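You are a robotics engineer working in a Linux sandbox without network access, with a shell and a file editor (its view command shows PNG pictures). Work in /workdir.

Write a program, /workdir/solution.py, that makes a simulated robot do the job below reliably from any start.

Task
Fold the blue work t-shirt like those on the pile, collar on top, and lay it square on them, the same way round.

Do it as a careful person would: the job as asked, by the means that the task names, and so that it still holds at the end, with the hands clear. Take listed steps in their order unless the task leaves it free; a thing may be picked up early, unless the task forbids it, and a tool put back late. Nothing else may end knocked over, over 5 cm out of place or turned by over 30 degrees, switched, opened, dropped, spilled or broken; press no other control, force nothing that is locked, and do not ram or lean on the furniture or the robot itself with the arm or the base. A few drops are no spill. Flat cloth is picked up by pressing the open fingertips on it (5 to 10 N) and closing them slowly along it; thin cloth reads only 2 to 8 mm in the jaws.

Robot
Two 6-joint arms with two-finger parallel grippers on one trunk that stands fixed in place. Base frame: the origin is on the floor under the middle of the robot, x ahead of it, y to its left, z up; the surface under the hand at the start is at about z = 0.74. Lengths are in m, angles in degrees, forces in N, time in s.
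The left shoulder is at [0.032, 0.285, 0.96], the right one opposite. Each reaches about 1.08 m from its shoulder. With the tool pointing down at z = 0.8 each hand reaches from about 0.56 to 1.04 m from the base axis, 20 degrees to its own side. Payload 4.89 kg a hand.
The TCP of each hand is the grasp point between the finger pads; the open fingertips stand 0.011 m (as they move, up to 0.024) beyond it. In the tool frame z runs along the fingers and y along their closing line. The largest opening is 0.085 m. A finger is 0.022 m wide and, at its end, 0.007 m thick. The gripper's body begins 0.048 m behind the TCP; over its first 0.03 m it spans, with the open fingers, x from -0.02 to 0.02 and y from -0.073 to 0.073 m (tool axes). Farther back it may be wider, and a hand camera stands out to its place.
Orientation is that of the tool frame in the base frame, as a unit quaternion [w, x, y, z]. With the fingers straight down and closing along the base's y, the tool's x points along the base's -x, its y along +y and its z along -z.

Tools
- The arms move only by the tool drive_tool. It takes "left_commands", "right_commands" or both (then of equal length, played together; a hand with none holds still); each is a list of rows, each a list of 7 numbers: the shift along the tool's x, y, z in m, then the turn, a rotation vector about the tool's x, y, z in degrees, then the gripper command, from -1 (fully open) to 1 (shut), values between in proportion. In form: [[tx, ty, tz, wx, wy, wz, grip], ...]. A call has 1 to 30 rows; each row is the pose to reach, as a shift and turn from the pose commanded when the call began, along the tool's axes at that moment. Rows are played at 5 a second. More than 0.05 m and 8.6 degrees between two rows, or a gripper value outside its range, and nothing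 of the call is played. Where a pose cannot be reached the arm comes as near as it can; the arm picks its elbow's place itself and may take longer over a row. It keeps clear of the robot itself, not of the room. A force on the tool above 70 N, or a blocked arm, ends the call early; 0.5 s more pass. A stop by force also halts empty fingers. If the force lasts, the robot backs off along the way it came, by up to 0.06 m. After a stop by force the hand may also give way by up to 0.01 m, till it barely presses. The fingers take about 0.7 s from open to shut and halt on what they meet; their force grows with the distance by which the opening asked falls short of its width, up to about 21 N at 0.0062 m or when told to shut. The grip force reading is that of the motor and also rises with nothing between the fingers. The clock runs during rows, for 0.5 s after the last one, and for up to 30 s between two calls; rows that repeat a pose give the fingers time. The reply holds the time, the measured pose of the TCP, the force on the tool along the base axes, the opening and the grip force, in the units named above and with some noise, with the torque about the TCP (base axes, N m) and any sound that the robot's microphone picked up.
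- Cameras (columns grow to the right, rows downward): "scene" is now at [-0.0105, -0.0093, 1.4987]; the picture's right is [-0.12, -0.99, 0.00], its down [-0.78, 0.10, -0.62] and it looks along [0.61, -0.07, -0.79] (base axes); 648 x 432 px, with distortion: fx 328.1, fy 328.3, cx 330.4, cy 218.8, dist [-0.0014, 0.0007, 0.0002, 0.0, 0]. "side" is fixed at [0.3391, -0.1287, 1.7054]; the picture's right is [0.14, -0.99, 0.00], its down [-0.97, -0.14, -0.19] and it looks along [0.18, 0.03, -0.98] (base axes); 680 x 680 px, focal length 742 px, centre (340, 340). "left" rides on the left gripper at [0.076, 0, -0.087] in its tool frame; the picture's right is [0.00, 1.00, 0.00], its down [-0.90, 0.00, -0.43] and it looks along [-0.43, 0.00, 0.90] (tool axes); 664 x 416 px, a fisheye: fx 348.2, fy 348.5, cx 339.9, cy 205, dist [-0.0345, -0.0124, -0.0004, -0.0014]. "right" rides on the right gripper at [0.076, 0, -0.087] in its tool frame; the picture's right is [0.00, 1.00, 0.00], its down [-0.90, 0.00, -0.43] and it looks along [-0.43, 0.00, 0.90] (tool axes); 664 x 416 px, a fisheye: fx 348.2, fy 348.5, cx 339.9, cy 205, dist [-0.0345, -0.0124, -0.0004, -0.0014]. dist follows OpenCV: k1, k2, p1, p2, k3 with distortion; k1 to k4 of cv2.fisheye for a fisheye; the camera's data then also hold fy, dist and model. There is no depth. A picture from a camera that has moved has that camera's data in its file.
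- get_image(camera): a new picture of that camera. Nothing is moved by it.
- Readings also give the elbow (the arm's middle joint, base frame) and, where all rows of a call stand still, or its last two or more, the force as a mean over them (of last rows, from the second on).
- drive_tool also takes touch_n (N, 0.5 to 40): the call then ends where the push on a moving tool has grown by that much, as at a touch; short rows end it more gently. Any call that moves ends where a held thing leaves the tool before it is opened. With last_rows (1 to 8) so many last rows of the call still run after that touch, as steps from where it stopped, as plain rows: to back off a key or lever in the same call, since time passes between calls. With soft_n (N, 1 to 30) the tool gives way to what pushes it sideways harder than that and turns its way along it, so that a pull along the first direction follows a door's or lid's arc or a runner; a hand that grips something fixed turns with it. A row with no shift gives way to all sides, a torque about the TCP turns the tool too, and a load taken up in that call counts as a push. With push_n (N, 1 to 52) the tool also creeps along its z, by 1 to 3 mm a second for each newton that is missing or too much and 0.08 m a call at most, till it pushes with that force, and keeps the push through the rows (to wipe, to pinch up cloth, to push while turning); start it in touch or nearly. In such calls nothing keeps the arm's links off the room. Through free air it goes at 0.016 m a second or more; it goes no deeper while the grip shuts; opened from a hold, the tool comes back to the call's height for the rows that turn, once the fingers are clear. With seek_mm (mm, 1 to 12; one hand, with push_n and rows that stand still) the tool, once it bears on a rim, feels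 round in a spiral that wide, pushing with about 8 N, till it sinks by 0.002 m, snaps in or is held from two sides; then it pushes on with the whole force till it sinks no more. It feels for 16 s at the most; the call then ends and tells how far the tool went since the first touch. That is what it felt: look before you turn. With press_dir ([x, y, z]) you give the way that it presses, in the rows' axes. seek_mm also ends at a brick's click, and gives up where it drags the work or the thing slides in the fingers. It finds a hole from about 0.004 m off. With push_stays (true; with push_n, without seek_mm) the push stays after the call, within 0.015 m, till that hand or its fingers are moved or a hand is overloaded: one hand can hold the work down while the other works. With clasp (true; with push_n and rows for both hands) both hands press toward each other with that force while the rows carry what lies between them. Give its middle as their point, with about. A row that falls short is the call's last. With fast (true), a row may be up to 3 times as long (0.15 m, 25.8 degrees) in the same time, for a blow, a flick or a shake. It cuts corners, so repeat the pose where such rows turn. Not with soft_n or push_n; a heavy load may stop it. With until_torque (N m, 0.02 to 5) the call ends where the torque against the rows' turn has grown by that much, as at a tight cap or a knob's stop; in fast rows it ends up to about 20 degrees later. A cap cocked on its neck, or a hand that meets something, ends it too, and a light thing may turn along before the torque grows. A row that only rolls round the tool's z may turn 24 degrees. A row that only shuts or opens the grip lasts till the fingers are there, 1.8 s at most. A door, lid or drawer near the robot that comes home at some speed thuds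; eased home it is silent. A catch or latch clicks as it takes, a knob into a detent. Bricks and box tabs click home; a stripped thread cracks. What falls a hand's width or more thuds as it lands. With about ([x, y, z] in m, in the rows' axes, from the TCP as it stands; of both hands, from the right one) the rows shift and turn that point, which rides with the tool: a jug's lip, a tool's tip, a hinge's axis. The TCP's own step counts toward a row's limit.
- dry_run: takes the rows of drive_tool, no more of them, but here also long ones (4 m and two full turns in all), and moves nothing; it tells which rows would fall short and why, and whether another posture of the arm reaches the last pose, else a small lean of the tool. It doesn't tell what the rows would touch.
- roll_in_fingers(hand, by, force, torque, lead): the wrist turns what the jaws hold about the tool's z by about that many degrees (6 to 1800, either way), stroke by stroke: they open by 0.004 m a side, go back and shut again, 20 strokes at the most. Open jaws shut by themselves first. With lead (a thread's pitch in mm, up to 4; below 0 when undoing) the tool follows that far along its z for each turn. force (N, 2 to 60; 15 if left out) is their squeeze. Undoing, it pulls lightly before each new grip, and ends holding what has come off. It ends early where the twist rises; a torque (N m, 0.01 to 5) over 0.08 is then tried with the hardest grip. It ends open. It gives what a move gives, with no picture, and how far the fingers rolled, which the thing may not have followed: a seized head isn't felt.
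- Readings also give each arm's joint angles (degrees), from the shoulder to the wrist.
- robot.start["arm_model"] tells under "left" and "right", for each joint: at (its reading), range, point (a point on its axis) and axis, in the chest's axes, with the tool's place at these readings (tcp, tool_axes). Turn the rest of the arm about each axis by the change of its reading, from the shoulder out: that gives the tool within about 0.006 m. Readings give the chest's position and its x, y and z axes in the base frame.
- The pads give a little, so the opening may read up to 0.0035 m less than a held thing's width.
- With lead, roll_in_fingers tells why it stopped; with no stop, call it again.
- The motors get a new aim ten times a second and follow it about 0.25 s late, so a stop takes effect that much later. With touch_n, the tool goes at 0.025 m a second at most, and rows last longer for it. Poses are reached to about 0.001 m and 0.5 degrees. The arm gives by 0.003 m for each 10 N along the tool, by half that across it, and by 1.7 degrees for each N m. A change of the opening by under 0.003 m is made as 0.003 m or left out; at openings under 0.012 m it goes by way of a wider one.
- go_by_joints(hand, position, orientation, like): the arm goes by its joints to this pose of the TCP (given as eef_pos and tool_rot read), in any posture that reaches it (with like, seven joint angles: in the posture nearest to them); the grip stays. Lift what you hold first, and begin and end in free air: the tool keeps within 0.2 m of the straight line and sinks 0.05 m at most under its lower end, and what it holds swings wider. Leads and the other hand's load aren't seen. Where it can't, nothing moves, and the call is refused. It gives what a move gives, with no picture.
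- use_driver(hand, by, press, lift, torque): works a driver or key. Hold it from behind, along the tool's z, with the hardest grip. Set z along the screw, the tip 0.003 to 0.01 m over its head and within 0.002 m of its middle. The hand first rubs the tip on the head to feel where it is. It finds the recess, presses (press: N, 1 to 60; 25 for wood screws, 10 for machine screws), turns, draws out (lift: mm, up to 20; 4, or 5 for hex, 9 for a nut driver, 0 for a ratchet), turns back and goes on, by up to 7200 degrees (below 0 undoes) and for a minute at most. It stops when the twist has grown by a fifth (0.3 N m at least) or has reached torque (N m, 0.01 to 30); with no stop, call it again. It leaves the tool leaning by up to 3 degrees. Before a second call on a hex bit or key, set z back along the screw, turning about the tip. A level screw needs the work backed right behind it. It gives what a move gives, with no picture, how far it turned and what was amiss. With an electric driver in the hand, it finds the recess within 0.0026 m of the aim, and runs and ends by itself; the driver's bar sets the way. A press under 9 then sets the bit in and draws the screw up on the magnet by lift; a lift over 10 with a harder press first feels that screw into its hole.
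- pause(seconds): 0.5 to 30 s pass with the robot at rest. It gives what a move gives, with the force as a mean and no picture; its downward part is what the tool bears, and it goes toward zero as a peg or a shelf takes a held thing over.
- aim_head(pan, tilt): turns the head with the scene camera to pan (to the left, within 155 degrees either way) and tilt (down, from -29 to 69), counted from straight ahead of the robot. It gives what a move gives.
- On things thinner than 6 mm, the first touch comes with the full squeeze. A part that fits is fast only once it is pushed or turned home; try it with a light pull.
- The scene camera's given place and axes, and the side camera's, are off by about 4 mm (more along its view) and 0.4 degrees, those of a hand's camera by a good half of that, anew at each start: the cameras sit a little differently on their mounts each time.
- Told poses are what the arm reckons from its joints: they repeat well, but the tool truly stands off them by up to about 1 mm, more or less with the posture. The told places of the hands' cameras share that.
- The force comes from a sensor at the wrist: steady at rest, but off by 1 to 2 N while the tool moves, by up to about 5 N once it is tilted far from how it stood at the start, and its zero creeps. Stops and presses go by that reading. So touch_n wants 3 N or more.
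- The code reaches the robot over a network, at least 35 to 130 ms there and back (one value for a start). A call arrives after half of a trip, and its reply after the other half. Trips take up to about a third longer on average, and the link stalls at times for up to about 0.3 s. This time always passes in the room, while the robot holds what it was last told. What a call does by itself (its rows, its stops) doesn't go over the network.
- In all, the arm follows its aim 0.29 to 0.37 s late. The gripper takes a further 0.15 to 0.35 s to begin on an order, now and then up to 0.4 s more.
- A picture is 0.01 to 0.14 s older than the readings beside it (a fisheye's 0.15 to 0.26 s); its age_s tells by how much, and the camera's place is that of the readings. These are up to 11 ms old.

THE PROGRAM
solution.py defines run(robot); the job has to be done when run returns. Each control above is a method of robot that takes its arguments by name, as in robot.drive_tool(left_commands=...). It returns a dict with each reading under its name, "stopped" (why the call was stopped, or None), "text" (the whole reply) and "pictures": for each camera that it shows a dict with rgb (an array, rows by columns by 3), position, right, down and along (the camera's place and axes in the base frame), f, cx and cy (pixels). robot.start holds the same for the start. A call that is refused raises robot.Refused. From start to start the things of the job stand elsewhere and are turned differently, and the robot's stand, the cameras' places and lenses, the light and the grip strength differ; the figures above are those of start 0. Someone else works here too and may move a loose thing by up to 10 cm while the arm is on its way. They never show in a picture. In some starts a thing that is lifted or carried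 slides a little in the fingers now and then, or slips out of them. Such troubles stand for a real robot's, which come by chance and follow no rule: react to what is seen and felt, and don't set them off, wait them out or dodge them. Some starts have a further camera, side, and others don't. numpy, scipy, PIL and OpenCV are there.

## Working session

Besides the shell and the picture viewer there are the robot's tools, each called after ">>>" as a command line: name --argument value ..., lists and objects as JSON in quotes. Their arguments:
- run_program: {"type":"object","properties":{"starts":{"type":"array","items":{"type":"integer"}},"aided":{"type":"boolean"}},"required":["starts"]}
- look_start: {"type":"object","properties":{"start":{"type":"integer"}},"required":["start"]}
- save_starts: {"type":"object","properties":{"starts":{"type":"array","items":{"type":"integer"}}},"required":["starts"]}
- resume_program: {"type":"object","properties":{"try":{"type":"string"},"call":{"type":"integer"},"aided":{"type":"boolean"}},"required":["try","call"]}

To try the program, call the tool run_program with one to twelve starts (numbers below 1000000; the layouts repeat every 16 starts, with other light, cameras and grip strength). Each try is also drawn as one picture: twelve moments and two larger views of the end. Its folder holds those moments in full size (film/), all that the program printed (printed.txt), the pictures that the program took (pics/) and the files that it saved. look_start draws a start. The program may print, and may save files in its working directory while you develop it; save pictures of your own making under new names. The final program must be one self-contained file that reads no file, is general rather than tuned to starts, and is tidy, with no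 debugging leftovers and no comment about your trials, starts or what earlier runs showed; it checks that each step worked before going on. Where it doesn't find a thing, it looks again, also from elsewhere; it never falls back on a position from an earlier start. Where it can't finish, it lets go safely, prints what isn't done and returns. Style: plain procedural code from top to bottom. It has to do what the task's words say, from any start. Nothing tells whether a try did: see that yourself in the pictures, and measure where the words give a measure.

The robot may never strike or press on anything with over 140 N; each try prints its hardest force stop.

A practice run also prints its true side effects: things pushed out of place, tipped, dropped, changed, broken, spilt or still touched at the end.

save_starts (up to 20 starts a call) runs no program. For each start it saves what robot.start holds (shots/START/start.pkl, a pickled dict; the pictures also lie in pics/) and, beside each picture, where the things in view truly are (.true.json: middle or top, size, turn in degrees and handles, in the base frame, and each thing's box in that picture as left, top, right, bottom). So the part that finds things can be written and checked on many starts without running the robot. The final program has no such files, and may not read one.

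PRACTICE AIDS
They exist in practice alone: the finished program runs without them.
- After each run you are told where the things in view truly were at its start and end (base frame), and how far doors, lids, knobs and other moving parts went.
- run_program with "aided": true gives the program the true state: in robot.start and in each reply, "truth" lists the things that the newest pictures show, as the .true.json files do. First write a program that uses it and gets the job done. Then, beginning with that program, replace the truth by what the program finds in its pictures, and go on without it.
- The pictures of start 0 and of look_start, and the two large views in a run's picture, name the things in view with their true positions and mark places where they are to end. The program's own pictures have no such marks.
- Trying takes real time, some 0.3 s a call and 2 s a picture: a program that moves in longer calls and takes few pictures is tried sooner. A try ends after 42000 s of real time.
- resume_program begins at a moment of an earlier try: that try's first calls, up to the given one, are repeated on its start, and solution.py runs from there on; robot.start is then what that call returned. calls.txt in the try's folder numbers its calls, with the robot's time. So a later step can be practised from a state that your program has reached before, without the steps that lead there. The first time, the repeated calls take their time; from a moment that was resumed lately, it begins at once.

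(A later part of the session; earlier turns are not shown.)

View /workdir/v/m0.png

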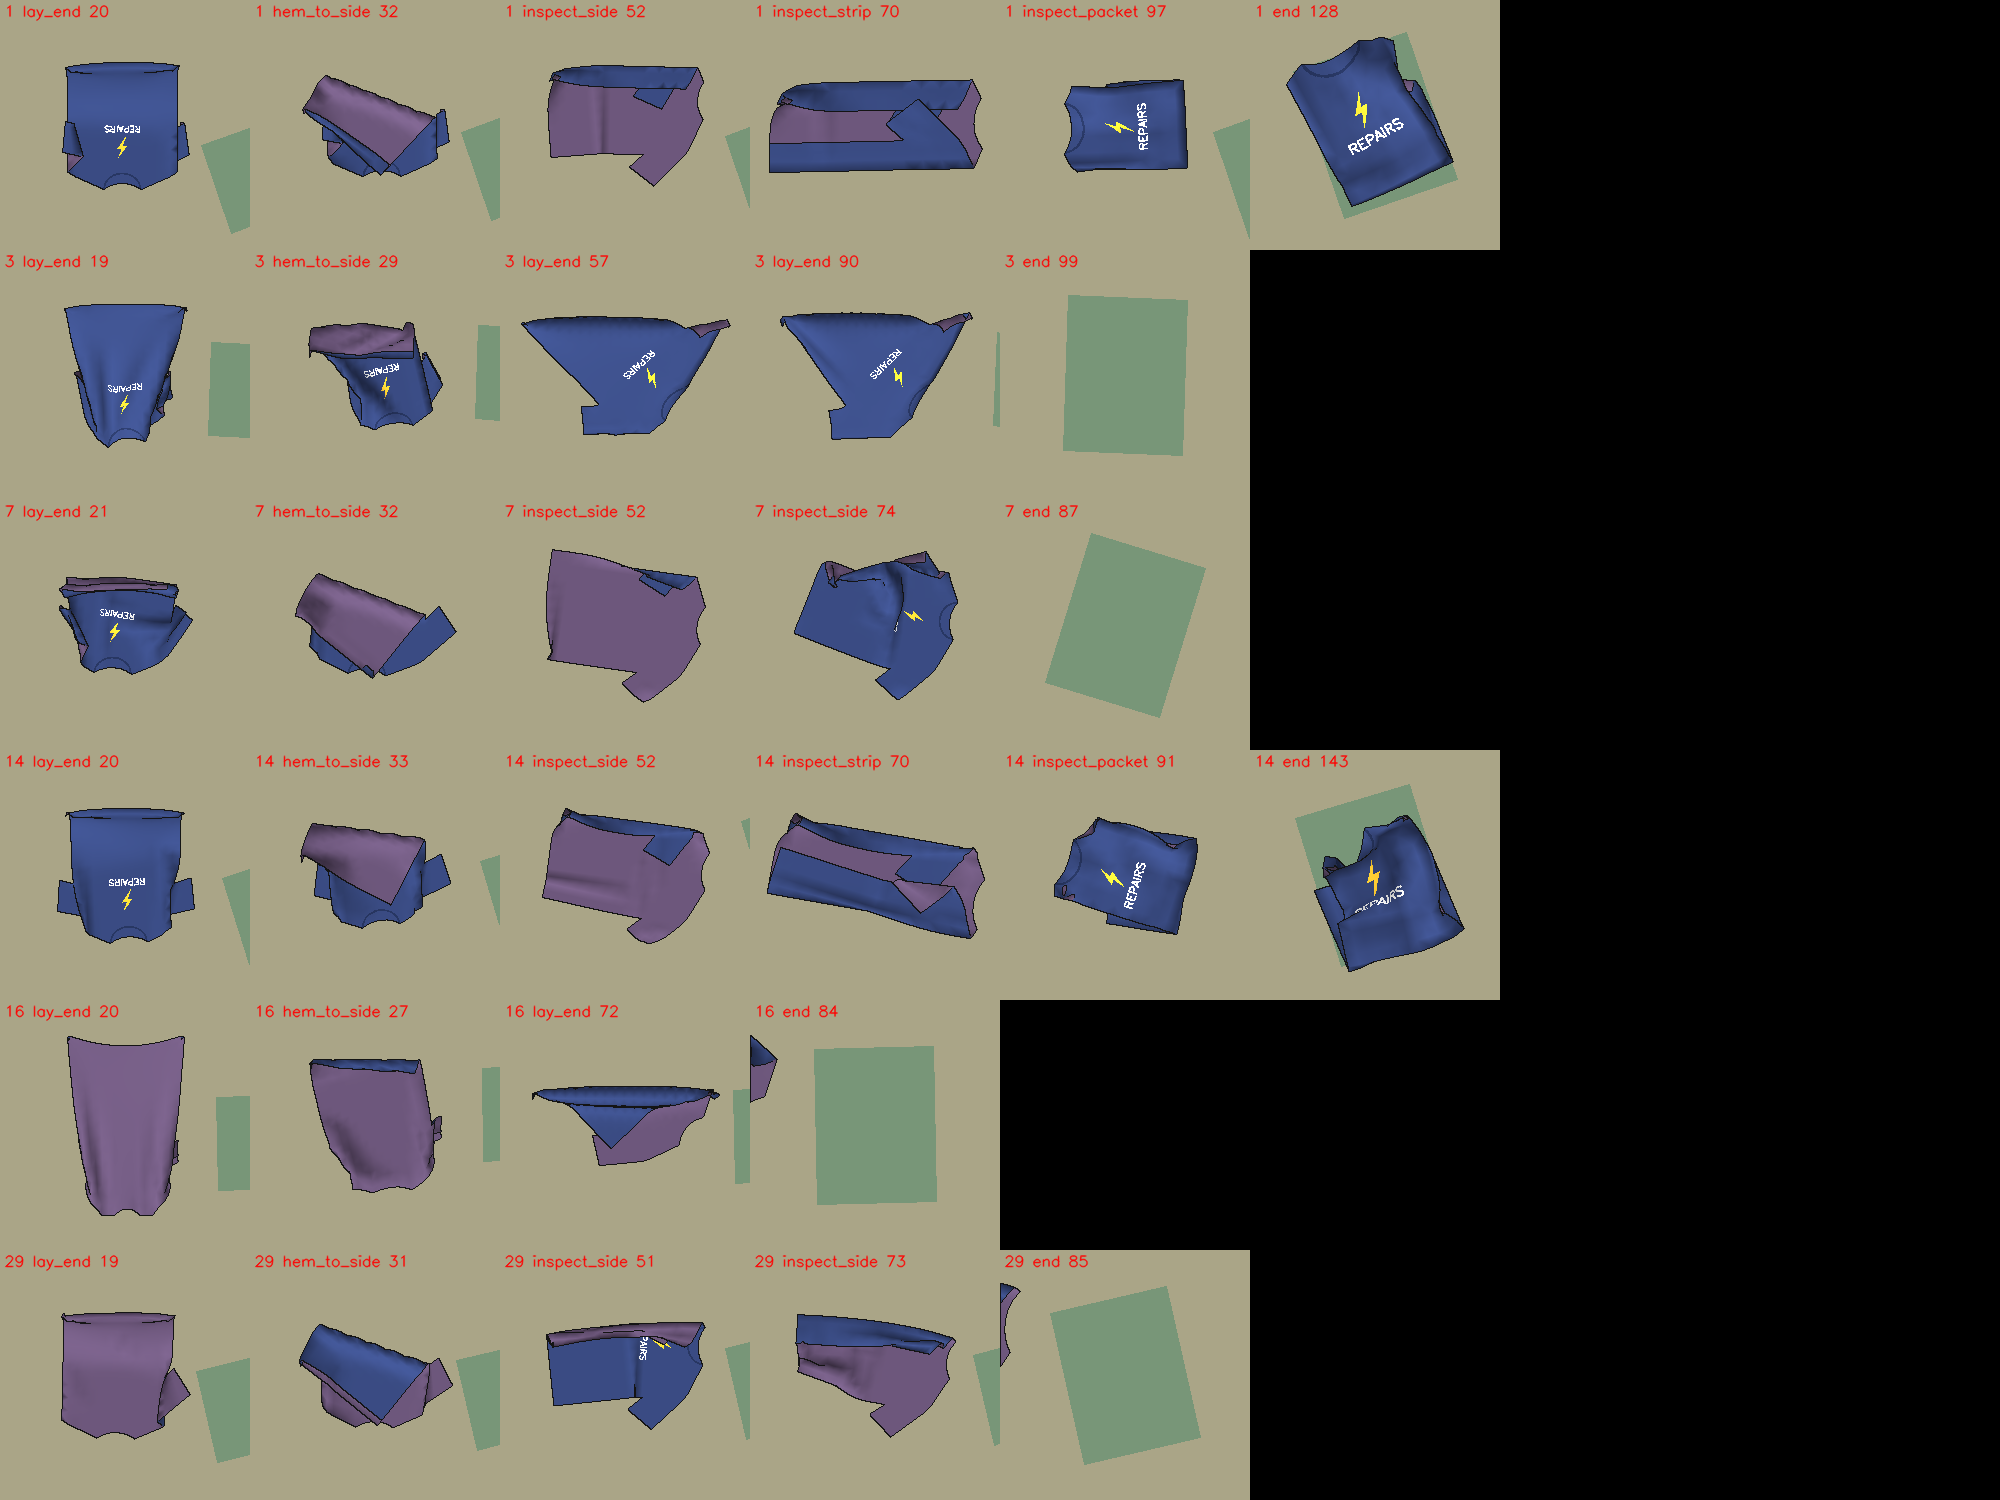

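```bash
cd /workdir; for k in 16 3 29; do grep -v "pic \|truth" /tmp/s$k/log.txt | sed -n '/^hanging/,$p' | cut -c1-200 | head -40; echo; done
```

```text
hanging 0.636 0 0.475
t=19.6 n=19 real=1 | l [0.97  0.23  0.965] F[-6.8, -4.6, -2.2] w=0.004 | r [ 0.97  -0.23   0.965] F[-6.5, 4.4, -2.2] w=0.004
t=22.7 n=5 real=0 | l [0.77 0.22 0.82] F[0.0, -1.2, -0.1] w=0.004 | r [ 0.77 -0.22  0.82] F[-0.0, 1.2, -0.1] w=0.004
t=24.0 n=1 real=0 | l [0.77 0.22 0.82] F[0.0, -0.1, -0.1] w=0.004 | r [ 0.77 -0.22  0.82] F[0.0, 0.0, 0.0] w=0.045
t=27.0 n=11 real=1 | l [0.75 0.32 0.84] F[-0.0, -0.3, -0.2] w=0.004 | r [0.295 0.    0.96 ] F[0.0, 0.0, 0.0] w=0.045
collar [0.245, -0.027, 11.5] error 2.656 guess [0.265, 0.0, 0.0]
no grasp {'right': (array([0.24610589, 0.11915457]), array([0.85264016, 0.52249856]), 0)}
t=30.7 n=14 real=1 | l [0.55 0.1  1.56] F[-0.0, -0.0, -1.0] w=0.004 | r [ 0.42 -0.4   1.05] F[0.0, 0.0, 0.0] w=0.045
hanging 0.72 0 0.0
t=35.0 n=11 real=1 | l [0.55 0.3  1.24] F[0.0, -0.0, -0.6] w=0.004 | r [ 0.42 -0.4   1.05] F[0.0, 0.0, 0.0] w=0.045
t=38.9 n=9 real=1 | l [0.55 0.3  1.24] F[0.0, -0.0, -0.6] w=0.004 | r [ 0.648 -0.076  0.882] F[0.0, 0.0, 0.0] w=0.045
target right [0.648, -0.076] [0.0, 1.0] 0.045 ->
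t=41.4 n=8 real=1 | l [0.55 0.3  1.24] F[0.0, -0.0, -0.6] w=0.004 | r [ 0.42 -0.4   1.05] F[0.0, 0.0, 0.0] w=0.045
t=44.2 n=9 real=1 | l [0.55 0.3  1.24] F[0.0, -0.0, -0.6] w=0.004 | r [ 0.648 -0.076  0.882] F[0.0, 0.0, 0.0] w=0.045
target right [0.648, -0.076] [0.0, 1.0] 0.045 ->
t=46.7 n=8 real=1 | l [0.55 0.3  1.24] F[0.0, -0.0, -0.6] w=0.004 | r [ 0.42 -0.4   1.05] F[0.0, 0.0, 0.0] w=0.045
t=49.4 n=10 real=1 | l [0.55 0.1  1.56] F[0.0, -0.0, -1.0] w=0.004 | r [ 0.42 -0.4   1.05] F[0.0, 0.0, 0.0] w=0.045
hanging 0.728 0 0.0
t=53.7 n=11 real=1 | l [0.55  0.3   1.248] F[0.0, -0.1, -0.6] w=0.004 | r [ 0.42 -0.4   1.05] F[0.0, 0.0, 0.0] w=0.045
t=57.6 n=9 real=1 | l [0.55  0.3   1.248] F[0.0, -0.1, -0.6] w=0.004 | r [ 0.585 -0.117  0.882] F[0.0, 0.0, 0.0] w=0.045
target right [0.585, -0.117] [0.0, 1.0] 0.045 -> [0.574, -0.099] [0.004, 1.0]
t=59.6 n=5 real=0 | l [0.55  0.3   1.248] F[0.0, -0.1, -0.6] w=0.004 | r [ 0.574 -0.099  0.762] F[0.0, 0.0, 0.0] w=0.04
t=61.1 n=2 real=0 | l [0.55  0.3   1.248] F[0.0, -0.1, -0.5] w=0.004 | r [ 0.574 -0.099  0.764] F[0.1, 0.1, -0.0] w=0.004
t=64.4 n=13 real=1 | l [0.5   0.324 1.4  ] F[0.0, -0.8, -0.4] w=0.004 | r [ 0.5   -0.324  1.4  ] F[0.0, 0.8, -0.7] w=0.004
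t=66.7 n=5 real=0 | l [0.5   0.363 1.4  ] F[0.0, -3.1, -0.3] w=0.004 | r [ 0.5   -0.363  1.4  ] F[-0.0, 3.1, -0.7] w=0.004
hanging 0.348 0 0.727
t=72.0 n=16 real=1 | l [0.718 0.436 0.866] F[-0.1, -2.3, -0.2] w=0.004 | r [ 0.718 -0.276  0.866] F[-0.1, 2.4, -0.5] w=0.004
near end [0.442, 0.124] [0.439, 0.166] [0.517, -0.145] blunt True off 0.044 left
t=74.8 n=1 real=0 | l [0.718 0.436 0.866] F[0.0, 0.0, 0.0] w=0.045 | r [ 0.718 -0.276  0.866] F[0.0, 0.0, 0.0] w=0.045
t=76.9 n=7 real=1 | l [0.439 0.166 0.882] F[0.0, 0.0, 0.0] w=0.045 | r [ 0.517 -0.145  0.882] F[0.0, 0.0, 0.0] w=0.045
target left [0.439, 0.166] [0.707, -0.707] 0.045 -> [0.445, 0.161] [0.786, -0.618]
target right [0.517, -0.145] [0.707, 0.707] 0.045 -> [0.517, -0.131] [0.653, 0.757]
t=79.0 n=5 real=0 | l [0.445 0.161 0.762] F[0.0, 0.0, 0.0] w=0.04 | r [ 0.517 -0.131  0.762] F[0.0, 0.0, 0.0] w=0.04
t=80.5 n=2 real=0 | l [0.445 0.161 0.764] F[0.1, -0.6, 0.1] w=0.004 | r [ 0.517 -0.131  0.764] F[0.2, 0.4, 0.0] w=0.004
TROUBLE the shirt could not be spread out
t=81.9 n=1 real=0 | l [0.445 0.161 0.764] F[0.0, 0.0, 0.0] w=0.045 | r [ 0.517 -0.131  0.764] F[0.0, 0.0, 0.0] w=0.045
t=84.4 n=9 real=1 | l [0.42 0.62 1.05] F[0.0, 0.0, 0.0] w=0.045 | r [ 0.42 -0.4   1.05] F[0.0, 0.0, 0.0] w=0.045

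hanging 0.664 233 0.496
t=19.2 n=16 real=1 | l [1.09 0.33 1.09] F[-1.1, -2.9, -0.9] w=0.004 | r [ 1.09  -0.151  1.09 ] F[-1.2, 3.2, -1.1] w=0.004
t=22.7 n=7 real=0 | l [0.89 0.32 0.82] F[0.0, -1.8, -0.1] w=0.004 | r [ 0.89  -0.141  0.82 ] F[0.0, 1.8, 0.0] w=0.004
t=24.1 n=1 real=0 | l [0.89 0.32 0.82] F[-0.0, -0.1, -0.1] w=0.004 | r [ 0.89  -0.141  0.82 ] F[0.0, 0.0, 0.0] w=0.045
t=26.4 n=8 real=1 | l [0.87 0.42 0.84] F[0.1, -0.3, -0.1] w=0.004 | r [0.58 0.09 0.96] F[0.0, 0.0, 0.0] w=0.045
collar [0.559, 0.084, 7.0] error 3.034 guess [0.55, 0.09, 0.0]
t=28.3 n=5 real=0 | l [0.87 0.42 0.84] F[0.1, -0.3, -0.1] w=0.004 | r [0.572 0.23  0.882] F[0.0, 0.0, 0.0] w=0.045
target right [0.572, 0.23] [0.891, 0.454] 0 ->
t=32.8 n=18 real=1 | l [0.66  0.199 1.56 ] F[0.0, -0.0, -1.0] w=0.004 | r [ 0.42 -0.4   1.05] F[0.0, 0.0, 0.0] w=0.045
hanging 0.828 152 0.0
t=37.2 n=11 real=1 | l [0.66  0.399 1.348] F[-0.0, -0.0, -0.7] w=0.004 | r [ 0.42 -0.4   1.05] F[0.0, 0.0, 0.0] w=0.045
t=41.3 n=10 real=1 | l [0.66  0.399 1.348] F[0.0, -0.0, -0.7] w=0.004 | r [0.632 0.135 0.882] F[0.0, 0.0, 0.0] w=0.045
target right [0.632, 0.135] [0.0, 1.0] 0.045 -> [0.647, 0.133] [-0.355, 0.935]
t=43.4 n=6 real=0 | l [0.66  0.399 1.348] F[0.0, -0.0, -0.7] w=0.004 | r [0.647 0.133 0.762] F[0.0, 0.0, 0.0] w=0.04
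t=44.9 n=2 real=0 | l [0.66  0.399 1.348] F[0.0, -0.0, -0.7] w=0.004 | r [0.647 0.133 0.764] F[-0.0, -0.0, 0.0] w=0.004
t=48.6 n=15 real=1 | l [0.55  0.547 1.4  ] F[0.0, -1.7, -0.5] w=0.004 | r [ 0.55  -0.201  1.4  ] F[-0.0, 1.7, -0.5] w=0.004
t=51.2 n=3 real=0 | l [0.55  0.593 1.4  ] F[0.1, -4.3, -0.5] w=0.004 | r [ 0.55  -0.247  1.4  ] F[-0.1, 4.4, -0.5] w=0.004
hanging 0.392 206 0.84
t=56.7 n=17 real=1 | l [0.982 0.674 0.876] F[-1.9, -4.7, -0.8] w=0.004 | r [ 0.982 -0.151  0.876] F[-3.2, 5.5, -1.2] w=0.004
near end [0.553, 0.302] [0.553, 0.435] [0.577, 0.131] blunt True off 0.04 left
t=59.4 n=1 real=0 | l [0.982 0.674 0.876] F[0.0, 0.0, 0.0] w=0.045 | r [ 0.982 -0.151  0.876] F[0.1, -0.0, -0.0] w=0.004
t=62.0 n=9 real=0 | l [0.42 0.62 1.05] F[0.0, 0.0, 0.0] w=0.045 | r [ 0.982 -0.151  0.876] F[0.0, 0.0, 0.0] w=0.004
t=65.5 n=14 real=1 | l [0.42 0.62 1.05] F[0.0, 0.0, 0.0] w=0.045 | r [ 6.60e-01 -1.00e-03  1.56e+00] F[-0.0, 0.0, -0.9] w=0.004
hanging 0.696 91 0.0
t=69.8 n=11 real=1 | l [0.42 0.62 1.05] F[0.0, 0.0, 0.0] w=0.045 | r [ 0.66  -0.201  1.216] F[-0.0, 0.1, -0.5] w=0.004
t=73.7 n=9 real=0 | l [0.705 0.234 0.882] F[0.0, 0.0, 0.0] w=0.045 | r [ 0.66  -0.201  1.216] F[-0.0, 0.1, -0.5] w=0.004
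target left [0.705, 0.234] [0.0, -1.0] 0.045 -> [0.71, 0.213] [-0.158, -0.987]
t=75.6 n=5 real=0 | l [0.71  0.213 0.762] F[0.0, 0.0, 0.0] w=0.04 | r [ 0.66  -0.201  1.216] F[-0.0, 0.1, -0.5] w=0.004
t=77.2 n=2 real=0 | l [0.71  0.213 0.764] F[-0.0, -0.2, 0.0] w=0.004 | r [ 0.66  -0.201  1.216] F[-0.0, 0.1, -0.5] w=0.004
t=80.5 n=13 real=1 | l [0.55  0.415 1.4  ] F[0.0, -0.3, -0.5] w=0.004 | r [ 0.55  -0.201  1.4  ] F[-0.0, 0.3, -0.5] w=0.004
t=84.4 n=6 real=1 | l [0.55  0.495 1.4  ] F[0.0, -3.3, -0.6] w=0.004 | r [ 0.55 -0.28  1.4 ] F[-0.0, 3.3, -0.4] w=0.004
hanging 0.436 236 0.775
t=90.0 n=17 real=1 | l [1.026 0.61  0.886] F[-2.7, -4.0, -1.1] w=0.004 | r [ 1.026 -0.151  0.886] F[-3.9, 5.0, -1.4] w=0.004
near end [0.553, 0.297] [0.553, 0.411] [0.595, 0.123] blunt True off 0.068 right
t=92.7 n=1 real=0 | l [1.026 0.61  0.886] F[-0.1, 0.0, -0.2] w=0.004 | r [ 1.026 -0.151  0.886] F[0.0, 0.0, 0.0] w=0.045
t=95.4 n=10 real=1 | l [1.026 0.61  0.886] F[-0.1, 0.0, -0.2] w=0.004 | r [ 0.42 -0.4   1.05] F[0.0, 0.0, 0.0] w=0.045
TROUBLE the shirt could not be spread out
t=96.8 n=1 real=0 | l [1.026 0.61  0.886] F[0.0, 0.0, 0.0] w=0.045 | r [ 0.42 -0.4   1.05] F[0.0, 0.0, 0.0] w=0.045
t=99.3 n=9 real=1 | l [0.42 0.62 1.05] F[0.0, 0.0, 0.0] w=0.045 | r [ 0.42 -0.4   1.05] F[0.0, 0.0, 0.0] w=0.045

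hanging 0.656 0 0.463
t=19.3 n=20 real=1 | l [0.96  0.287 0.998] F[-0.1, -2.4, -0.3] w=0.004 | r [ 0.96  -0.161  0.998] F[-0.1, 2.4, -0.3] w=0.004
t=22.4 n=5 real=0 | l [0.76  0.277 0.82 ] F[0.1, -1.2, -0.1] w=0.004 | r [ 0.76  -0.151  0.82 ] F[0.0, 1.3, -0.1] w=0.004
t=23.8 n=1 real=0 | l [0.76  0.277 0.82 ] F[-0.0, -0.1, -0.0] w=0.004 | r [ 0.76  -0.151  0.82 ] F[0.0, 0.0, 0.0] w=0.045
t=26.1 n=8 real=1 | l [0.74  0.377 0.84 ] F[0.0, -0.2, -0.1] w=0.004 | r [0.505 0.063 0.96 ] F[0.0, 0.0, 0.0] w=0.045
collar [0.476, 0.075, -1.0] error 0.763 guess [0.475, 0.063, 0.0]
t=28.0 n=5 real=0 | l [0.74  0.377 0.84 ] F[0.0, -0.1, -0.1] w=0.004 | r [0.531 0.273 0.883] F[0.0, 0.0, 0.0] w=0.045
target right [0.535, 0.274] [0.946, 0.326] 0 -> [0.548, 0.279] [0.946, 0.326]
t=30.0 n=5 real=0 | l [0.74  0.377 0.84 ] F[0.0, -0.1, -0.1] w=0.004 | r [0.545 0.277 0.763] F[0.0, 0.0, 0.0] w=0.04
t=31.5 n=2 real=0 | l [0.74  0.377 0.84 ] F[0.0, -0.0, -0.1] w=0.004 | r [0.544 0.277 0.766] F[0.1, -0.2, 0.1] w=0.004
t=34.8 n=13 real=1 | l [0.5   0.349 1.4  ] F[0.0, -1.1, -0.4] w=0.004 | r [ 0.5   -0.211  1.4  ] F[-0.0, 1.1, -0.5] w=0.004
t=36.8 n=8 real=0 | l [0.5   0.381 1.4  ] F[-0.0, -4.2, -0.4] w=0.004 | r [ 0.5   -0.243  1.4  ] F[0.0, 4.2, -0.5] w=0.004
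hanging 0.536 221 0.624
t=43.0 n=20 real=1 | l [0.913 0.484 0.804] F[-0.2, -3.5, -0.1] w=0.004 | r [ 0.905 -0.13   0.804] F[-0.1, 3.5, -0.1] w=0.004
t=44.7 n=5 real=0 | l [0.799 0.467 0.776] F[-0.0, -1.6, 0.6] w=0.004 | r [ 0.807 -0.113  0.776] F[-0.1, 1.6, 0.1] w=0.004
t=46.0 n=1 real=0 | l [0.799 0.467 0.776] F[0.0, 0.0, 0.0] w=0.045 | r [ 0.807 -0.113  0.776] F[0.0, 0.0, 0.0] w=0.045
t=50.4 n=18 real=1 | l [0.645 0.569 1.01 ] F[0.0, 0.0, 0.0] w=0.085 | r [ 6.45e-01 -1.00e-03  1.01e+00] F[0.0, 0.0, 0.0] w=0.085
collar [0.753, -0.163, 86.0] error 2.193 guess [0.725, -0.191, 90.0]
side [0.753, -0.163, 92.047] faults [-0.03, 0.029, 0.008] face True
t=53.1 n=6 real=0 | l [0.521 0.441 0.882] F[0.0, 0.0, 0.0] w=0.045 | r [ 0.551 -0.114  0.882] F[0.0, 0.0, 0.0] w=0.045
target left [0.521, 0.441] [0.707, -0.707] 0.045 -> [0.533, 0.429] [0.768, -0.64]
target right [0.551, -0.114] [-0.375, 0.927] 0 -> [0.544, -0.076] [-0.375, 0.927]
t=55.2 n=5 real=0 | l [0.533 0.429 0.762] F[0.0, 0.0, 0.0] w=0.04 | r [ 0.544 -0.076  0.762] F[0.0, 0.0, 0.0] w=0.04
t=56.7 n=2 real=0 | l [0.533 0.429 0.764] F[0.0, -0.0, 0.2] w=0.004 | r [ 0.544 -0.076  0.764] F[0.2, 0.0, 0.1] w=0.004
t=59.6 n=11 real=1 | l [0.5   0.294 1.4  ] F[0.0, -0.3, -0.4] w=0.004 | r [ 0.5   -0.211  1.4  ] F[-0.0, 0.3, -0.6] w=0.004
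t=62.4 n=9 real=1 | l [0.5   0.345 1.4  ] F[0.0, -3.4, -0.4] w=0.004 | r [ 0.5   -0.262  1.4  ] F[-0.0, 3.4, -0.5] w=0.004
hanging 0.508 0 0.607
t=67.4 n=20 real=1 | l [0.913 0.467 0.804] F[-0.2, -2.8, -0.2] w=0.004 | r [ 0.905 -0.13   0.804] F[-0.2, 2.7, -0.2] w=0.004
t=69.1 n=5 real=0 | l [0.799 0.45  0.776] F[0.3, -1.0, 0.7] w=0.004 | r [ 0.807 -0.113  0.776] F[-0.5, 1.5, 0.8] w=0.004
t=70.4 n=1 real=0 | l [0.799 0.45  0.776] F[0.0, 0.0, 0.0] w=0.045 | r [ 0.807 -0.113  0.776] F[0.0, 0.0, 0.0] w=0.045
t=72.6 n=7 real=1 | l [0.645 0.569 1.01 ] F[0.0, 0.0, 0.0] w=0.085 | r [ 6.45e-01 -1.00e-03  1.01e+00] F[0.0, 0.0, 0.0] w=0.085
collar [0.721, -0.167, 79.0] error 2.339 guess [0.725, -0.191, 90.0]
side [0.721, -0.167, 74.309] faults [-0.065, 0.022, -0.063] face False
t=77.3 n=16 real=1 | l [0.686 0.444 0.882] F[0.0, 0.0, 0.0] w=0.045 | r [ 0.543 -0.059  0.882] F[0.0, 0.0, 0.0] w=0.045
target left [0.686, 0.444] [0.707, -0.707] 0.045 -> [0.695, 0.434] [0.67, -0.742]
target right [0.543, -0.059] [-0.075, 0.997] 0 -> [0.545, -0.073] [-0.075, 0.997]
t=79.4 n=5 real=0 | l [0.695 0.434 0.762] F[0.0, 0.0, 0.0] w=0.04 | r [ 0.545 -0.073  0.762] F[0.0, 0.0, 0.0] w=0.04
t=80.9 n=2 real=0 | l [0.695 0.434 0.764] F[0.1, -0.3, -0.1] w=0.004 | r [ 0.545 -0.073  0.764] F[0.1, 0.2, -0.1] w=0.004
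TROUBLE the shirt could not be spread out
t=82.3 n=1 real=0 | l [0.695 0.434 0.764] F[0.0, 0.0, 0.0] w=0.045 | r [ 0.545 -0.073  0.764] F[0.0, 0.0, 0.0] w=0.045
```

```bash
cd /workdir; ls; wc -l dev/*.py solution.py; cat build.py
```

```text
allmock.sh
build.py
cal.py
cam.py
dev
geo.py
geo2.py
geo3.py
geo4.py
geo5.py
holds.py
laid.py
mock.py
mont.py
old
pics
real.py
runs
shots
sim
solution.py
start0
t1.py
t10.py
t2.py
t3.py
t4.py
t5.py
t6.py
t7.py
t8.py
t9.py
v
   389 dev/core.py
     9 dev/e1.py
    17 dev/e2.py
    19 dev/e3.py
    32 dev/e4.py
    33 dev/e5.py
    68 dev/e6.py
   204 dev/e7.py
    45 dev/e8.py
    37 dev/e9.py
   289 dev/fold.py
   141 dev/grip.py
   357 dev/lib.py
   106 dev/shape.py
   247 dev/spread.py
    80 dev/survey.py
  1252 solution.py
  3325 total
import sys,ast,builtins,symtable
src=''.join(open('dev/'+f+'.py').read() for f in sys.argv[1:])
open('solution.py','w').write(src)
top=symtable.symtable(src,'solution.py','exec')
known={s.get_name() for s in top.get_symbols() if s.is_assigned() or s.is_imported() or s.is_namespace()}|set(dir(builtins))
used=set()
def walk(t):
    for s in t.get_symbols():
        if s.is_global() and s.is_referenced():
            used.add(s.get_name())
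            if s.get_name() not in known: print('UNDEFINED',s.get_name(),'in',t.get_name())
    for c in t.get_children(): walk(c)
walk(top)
print('unused:',sorted(n for n in known-set(dir(builtins))-used-{'run'}))
```

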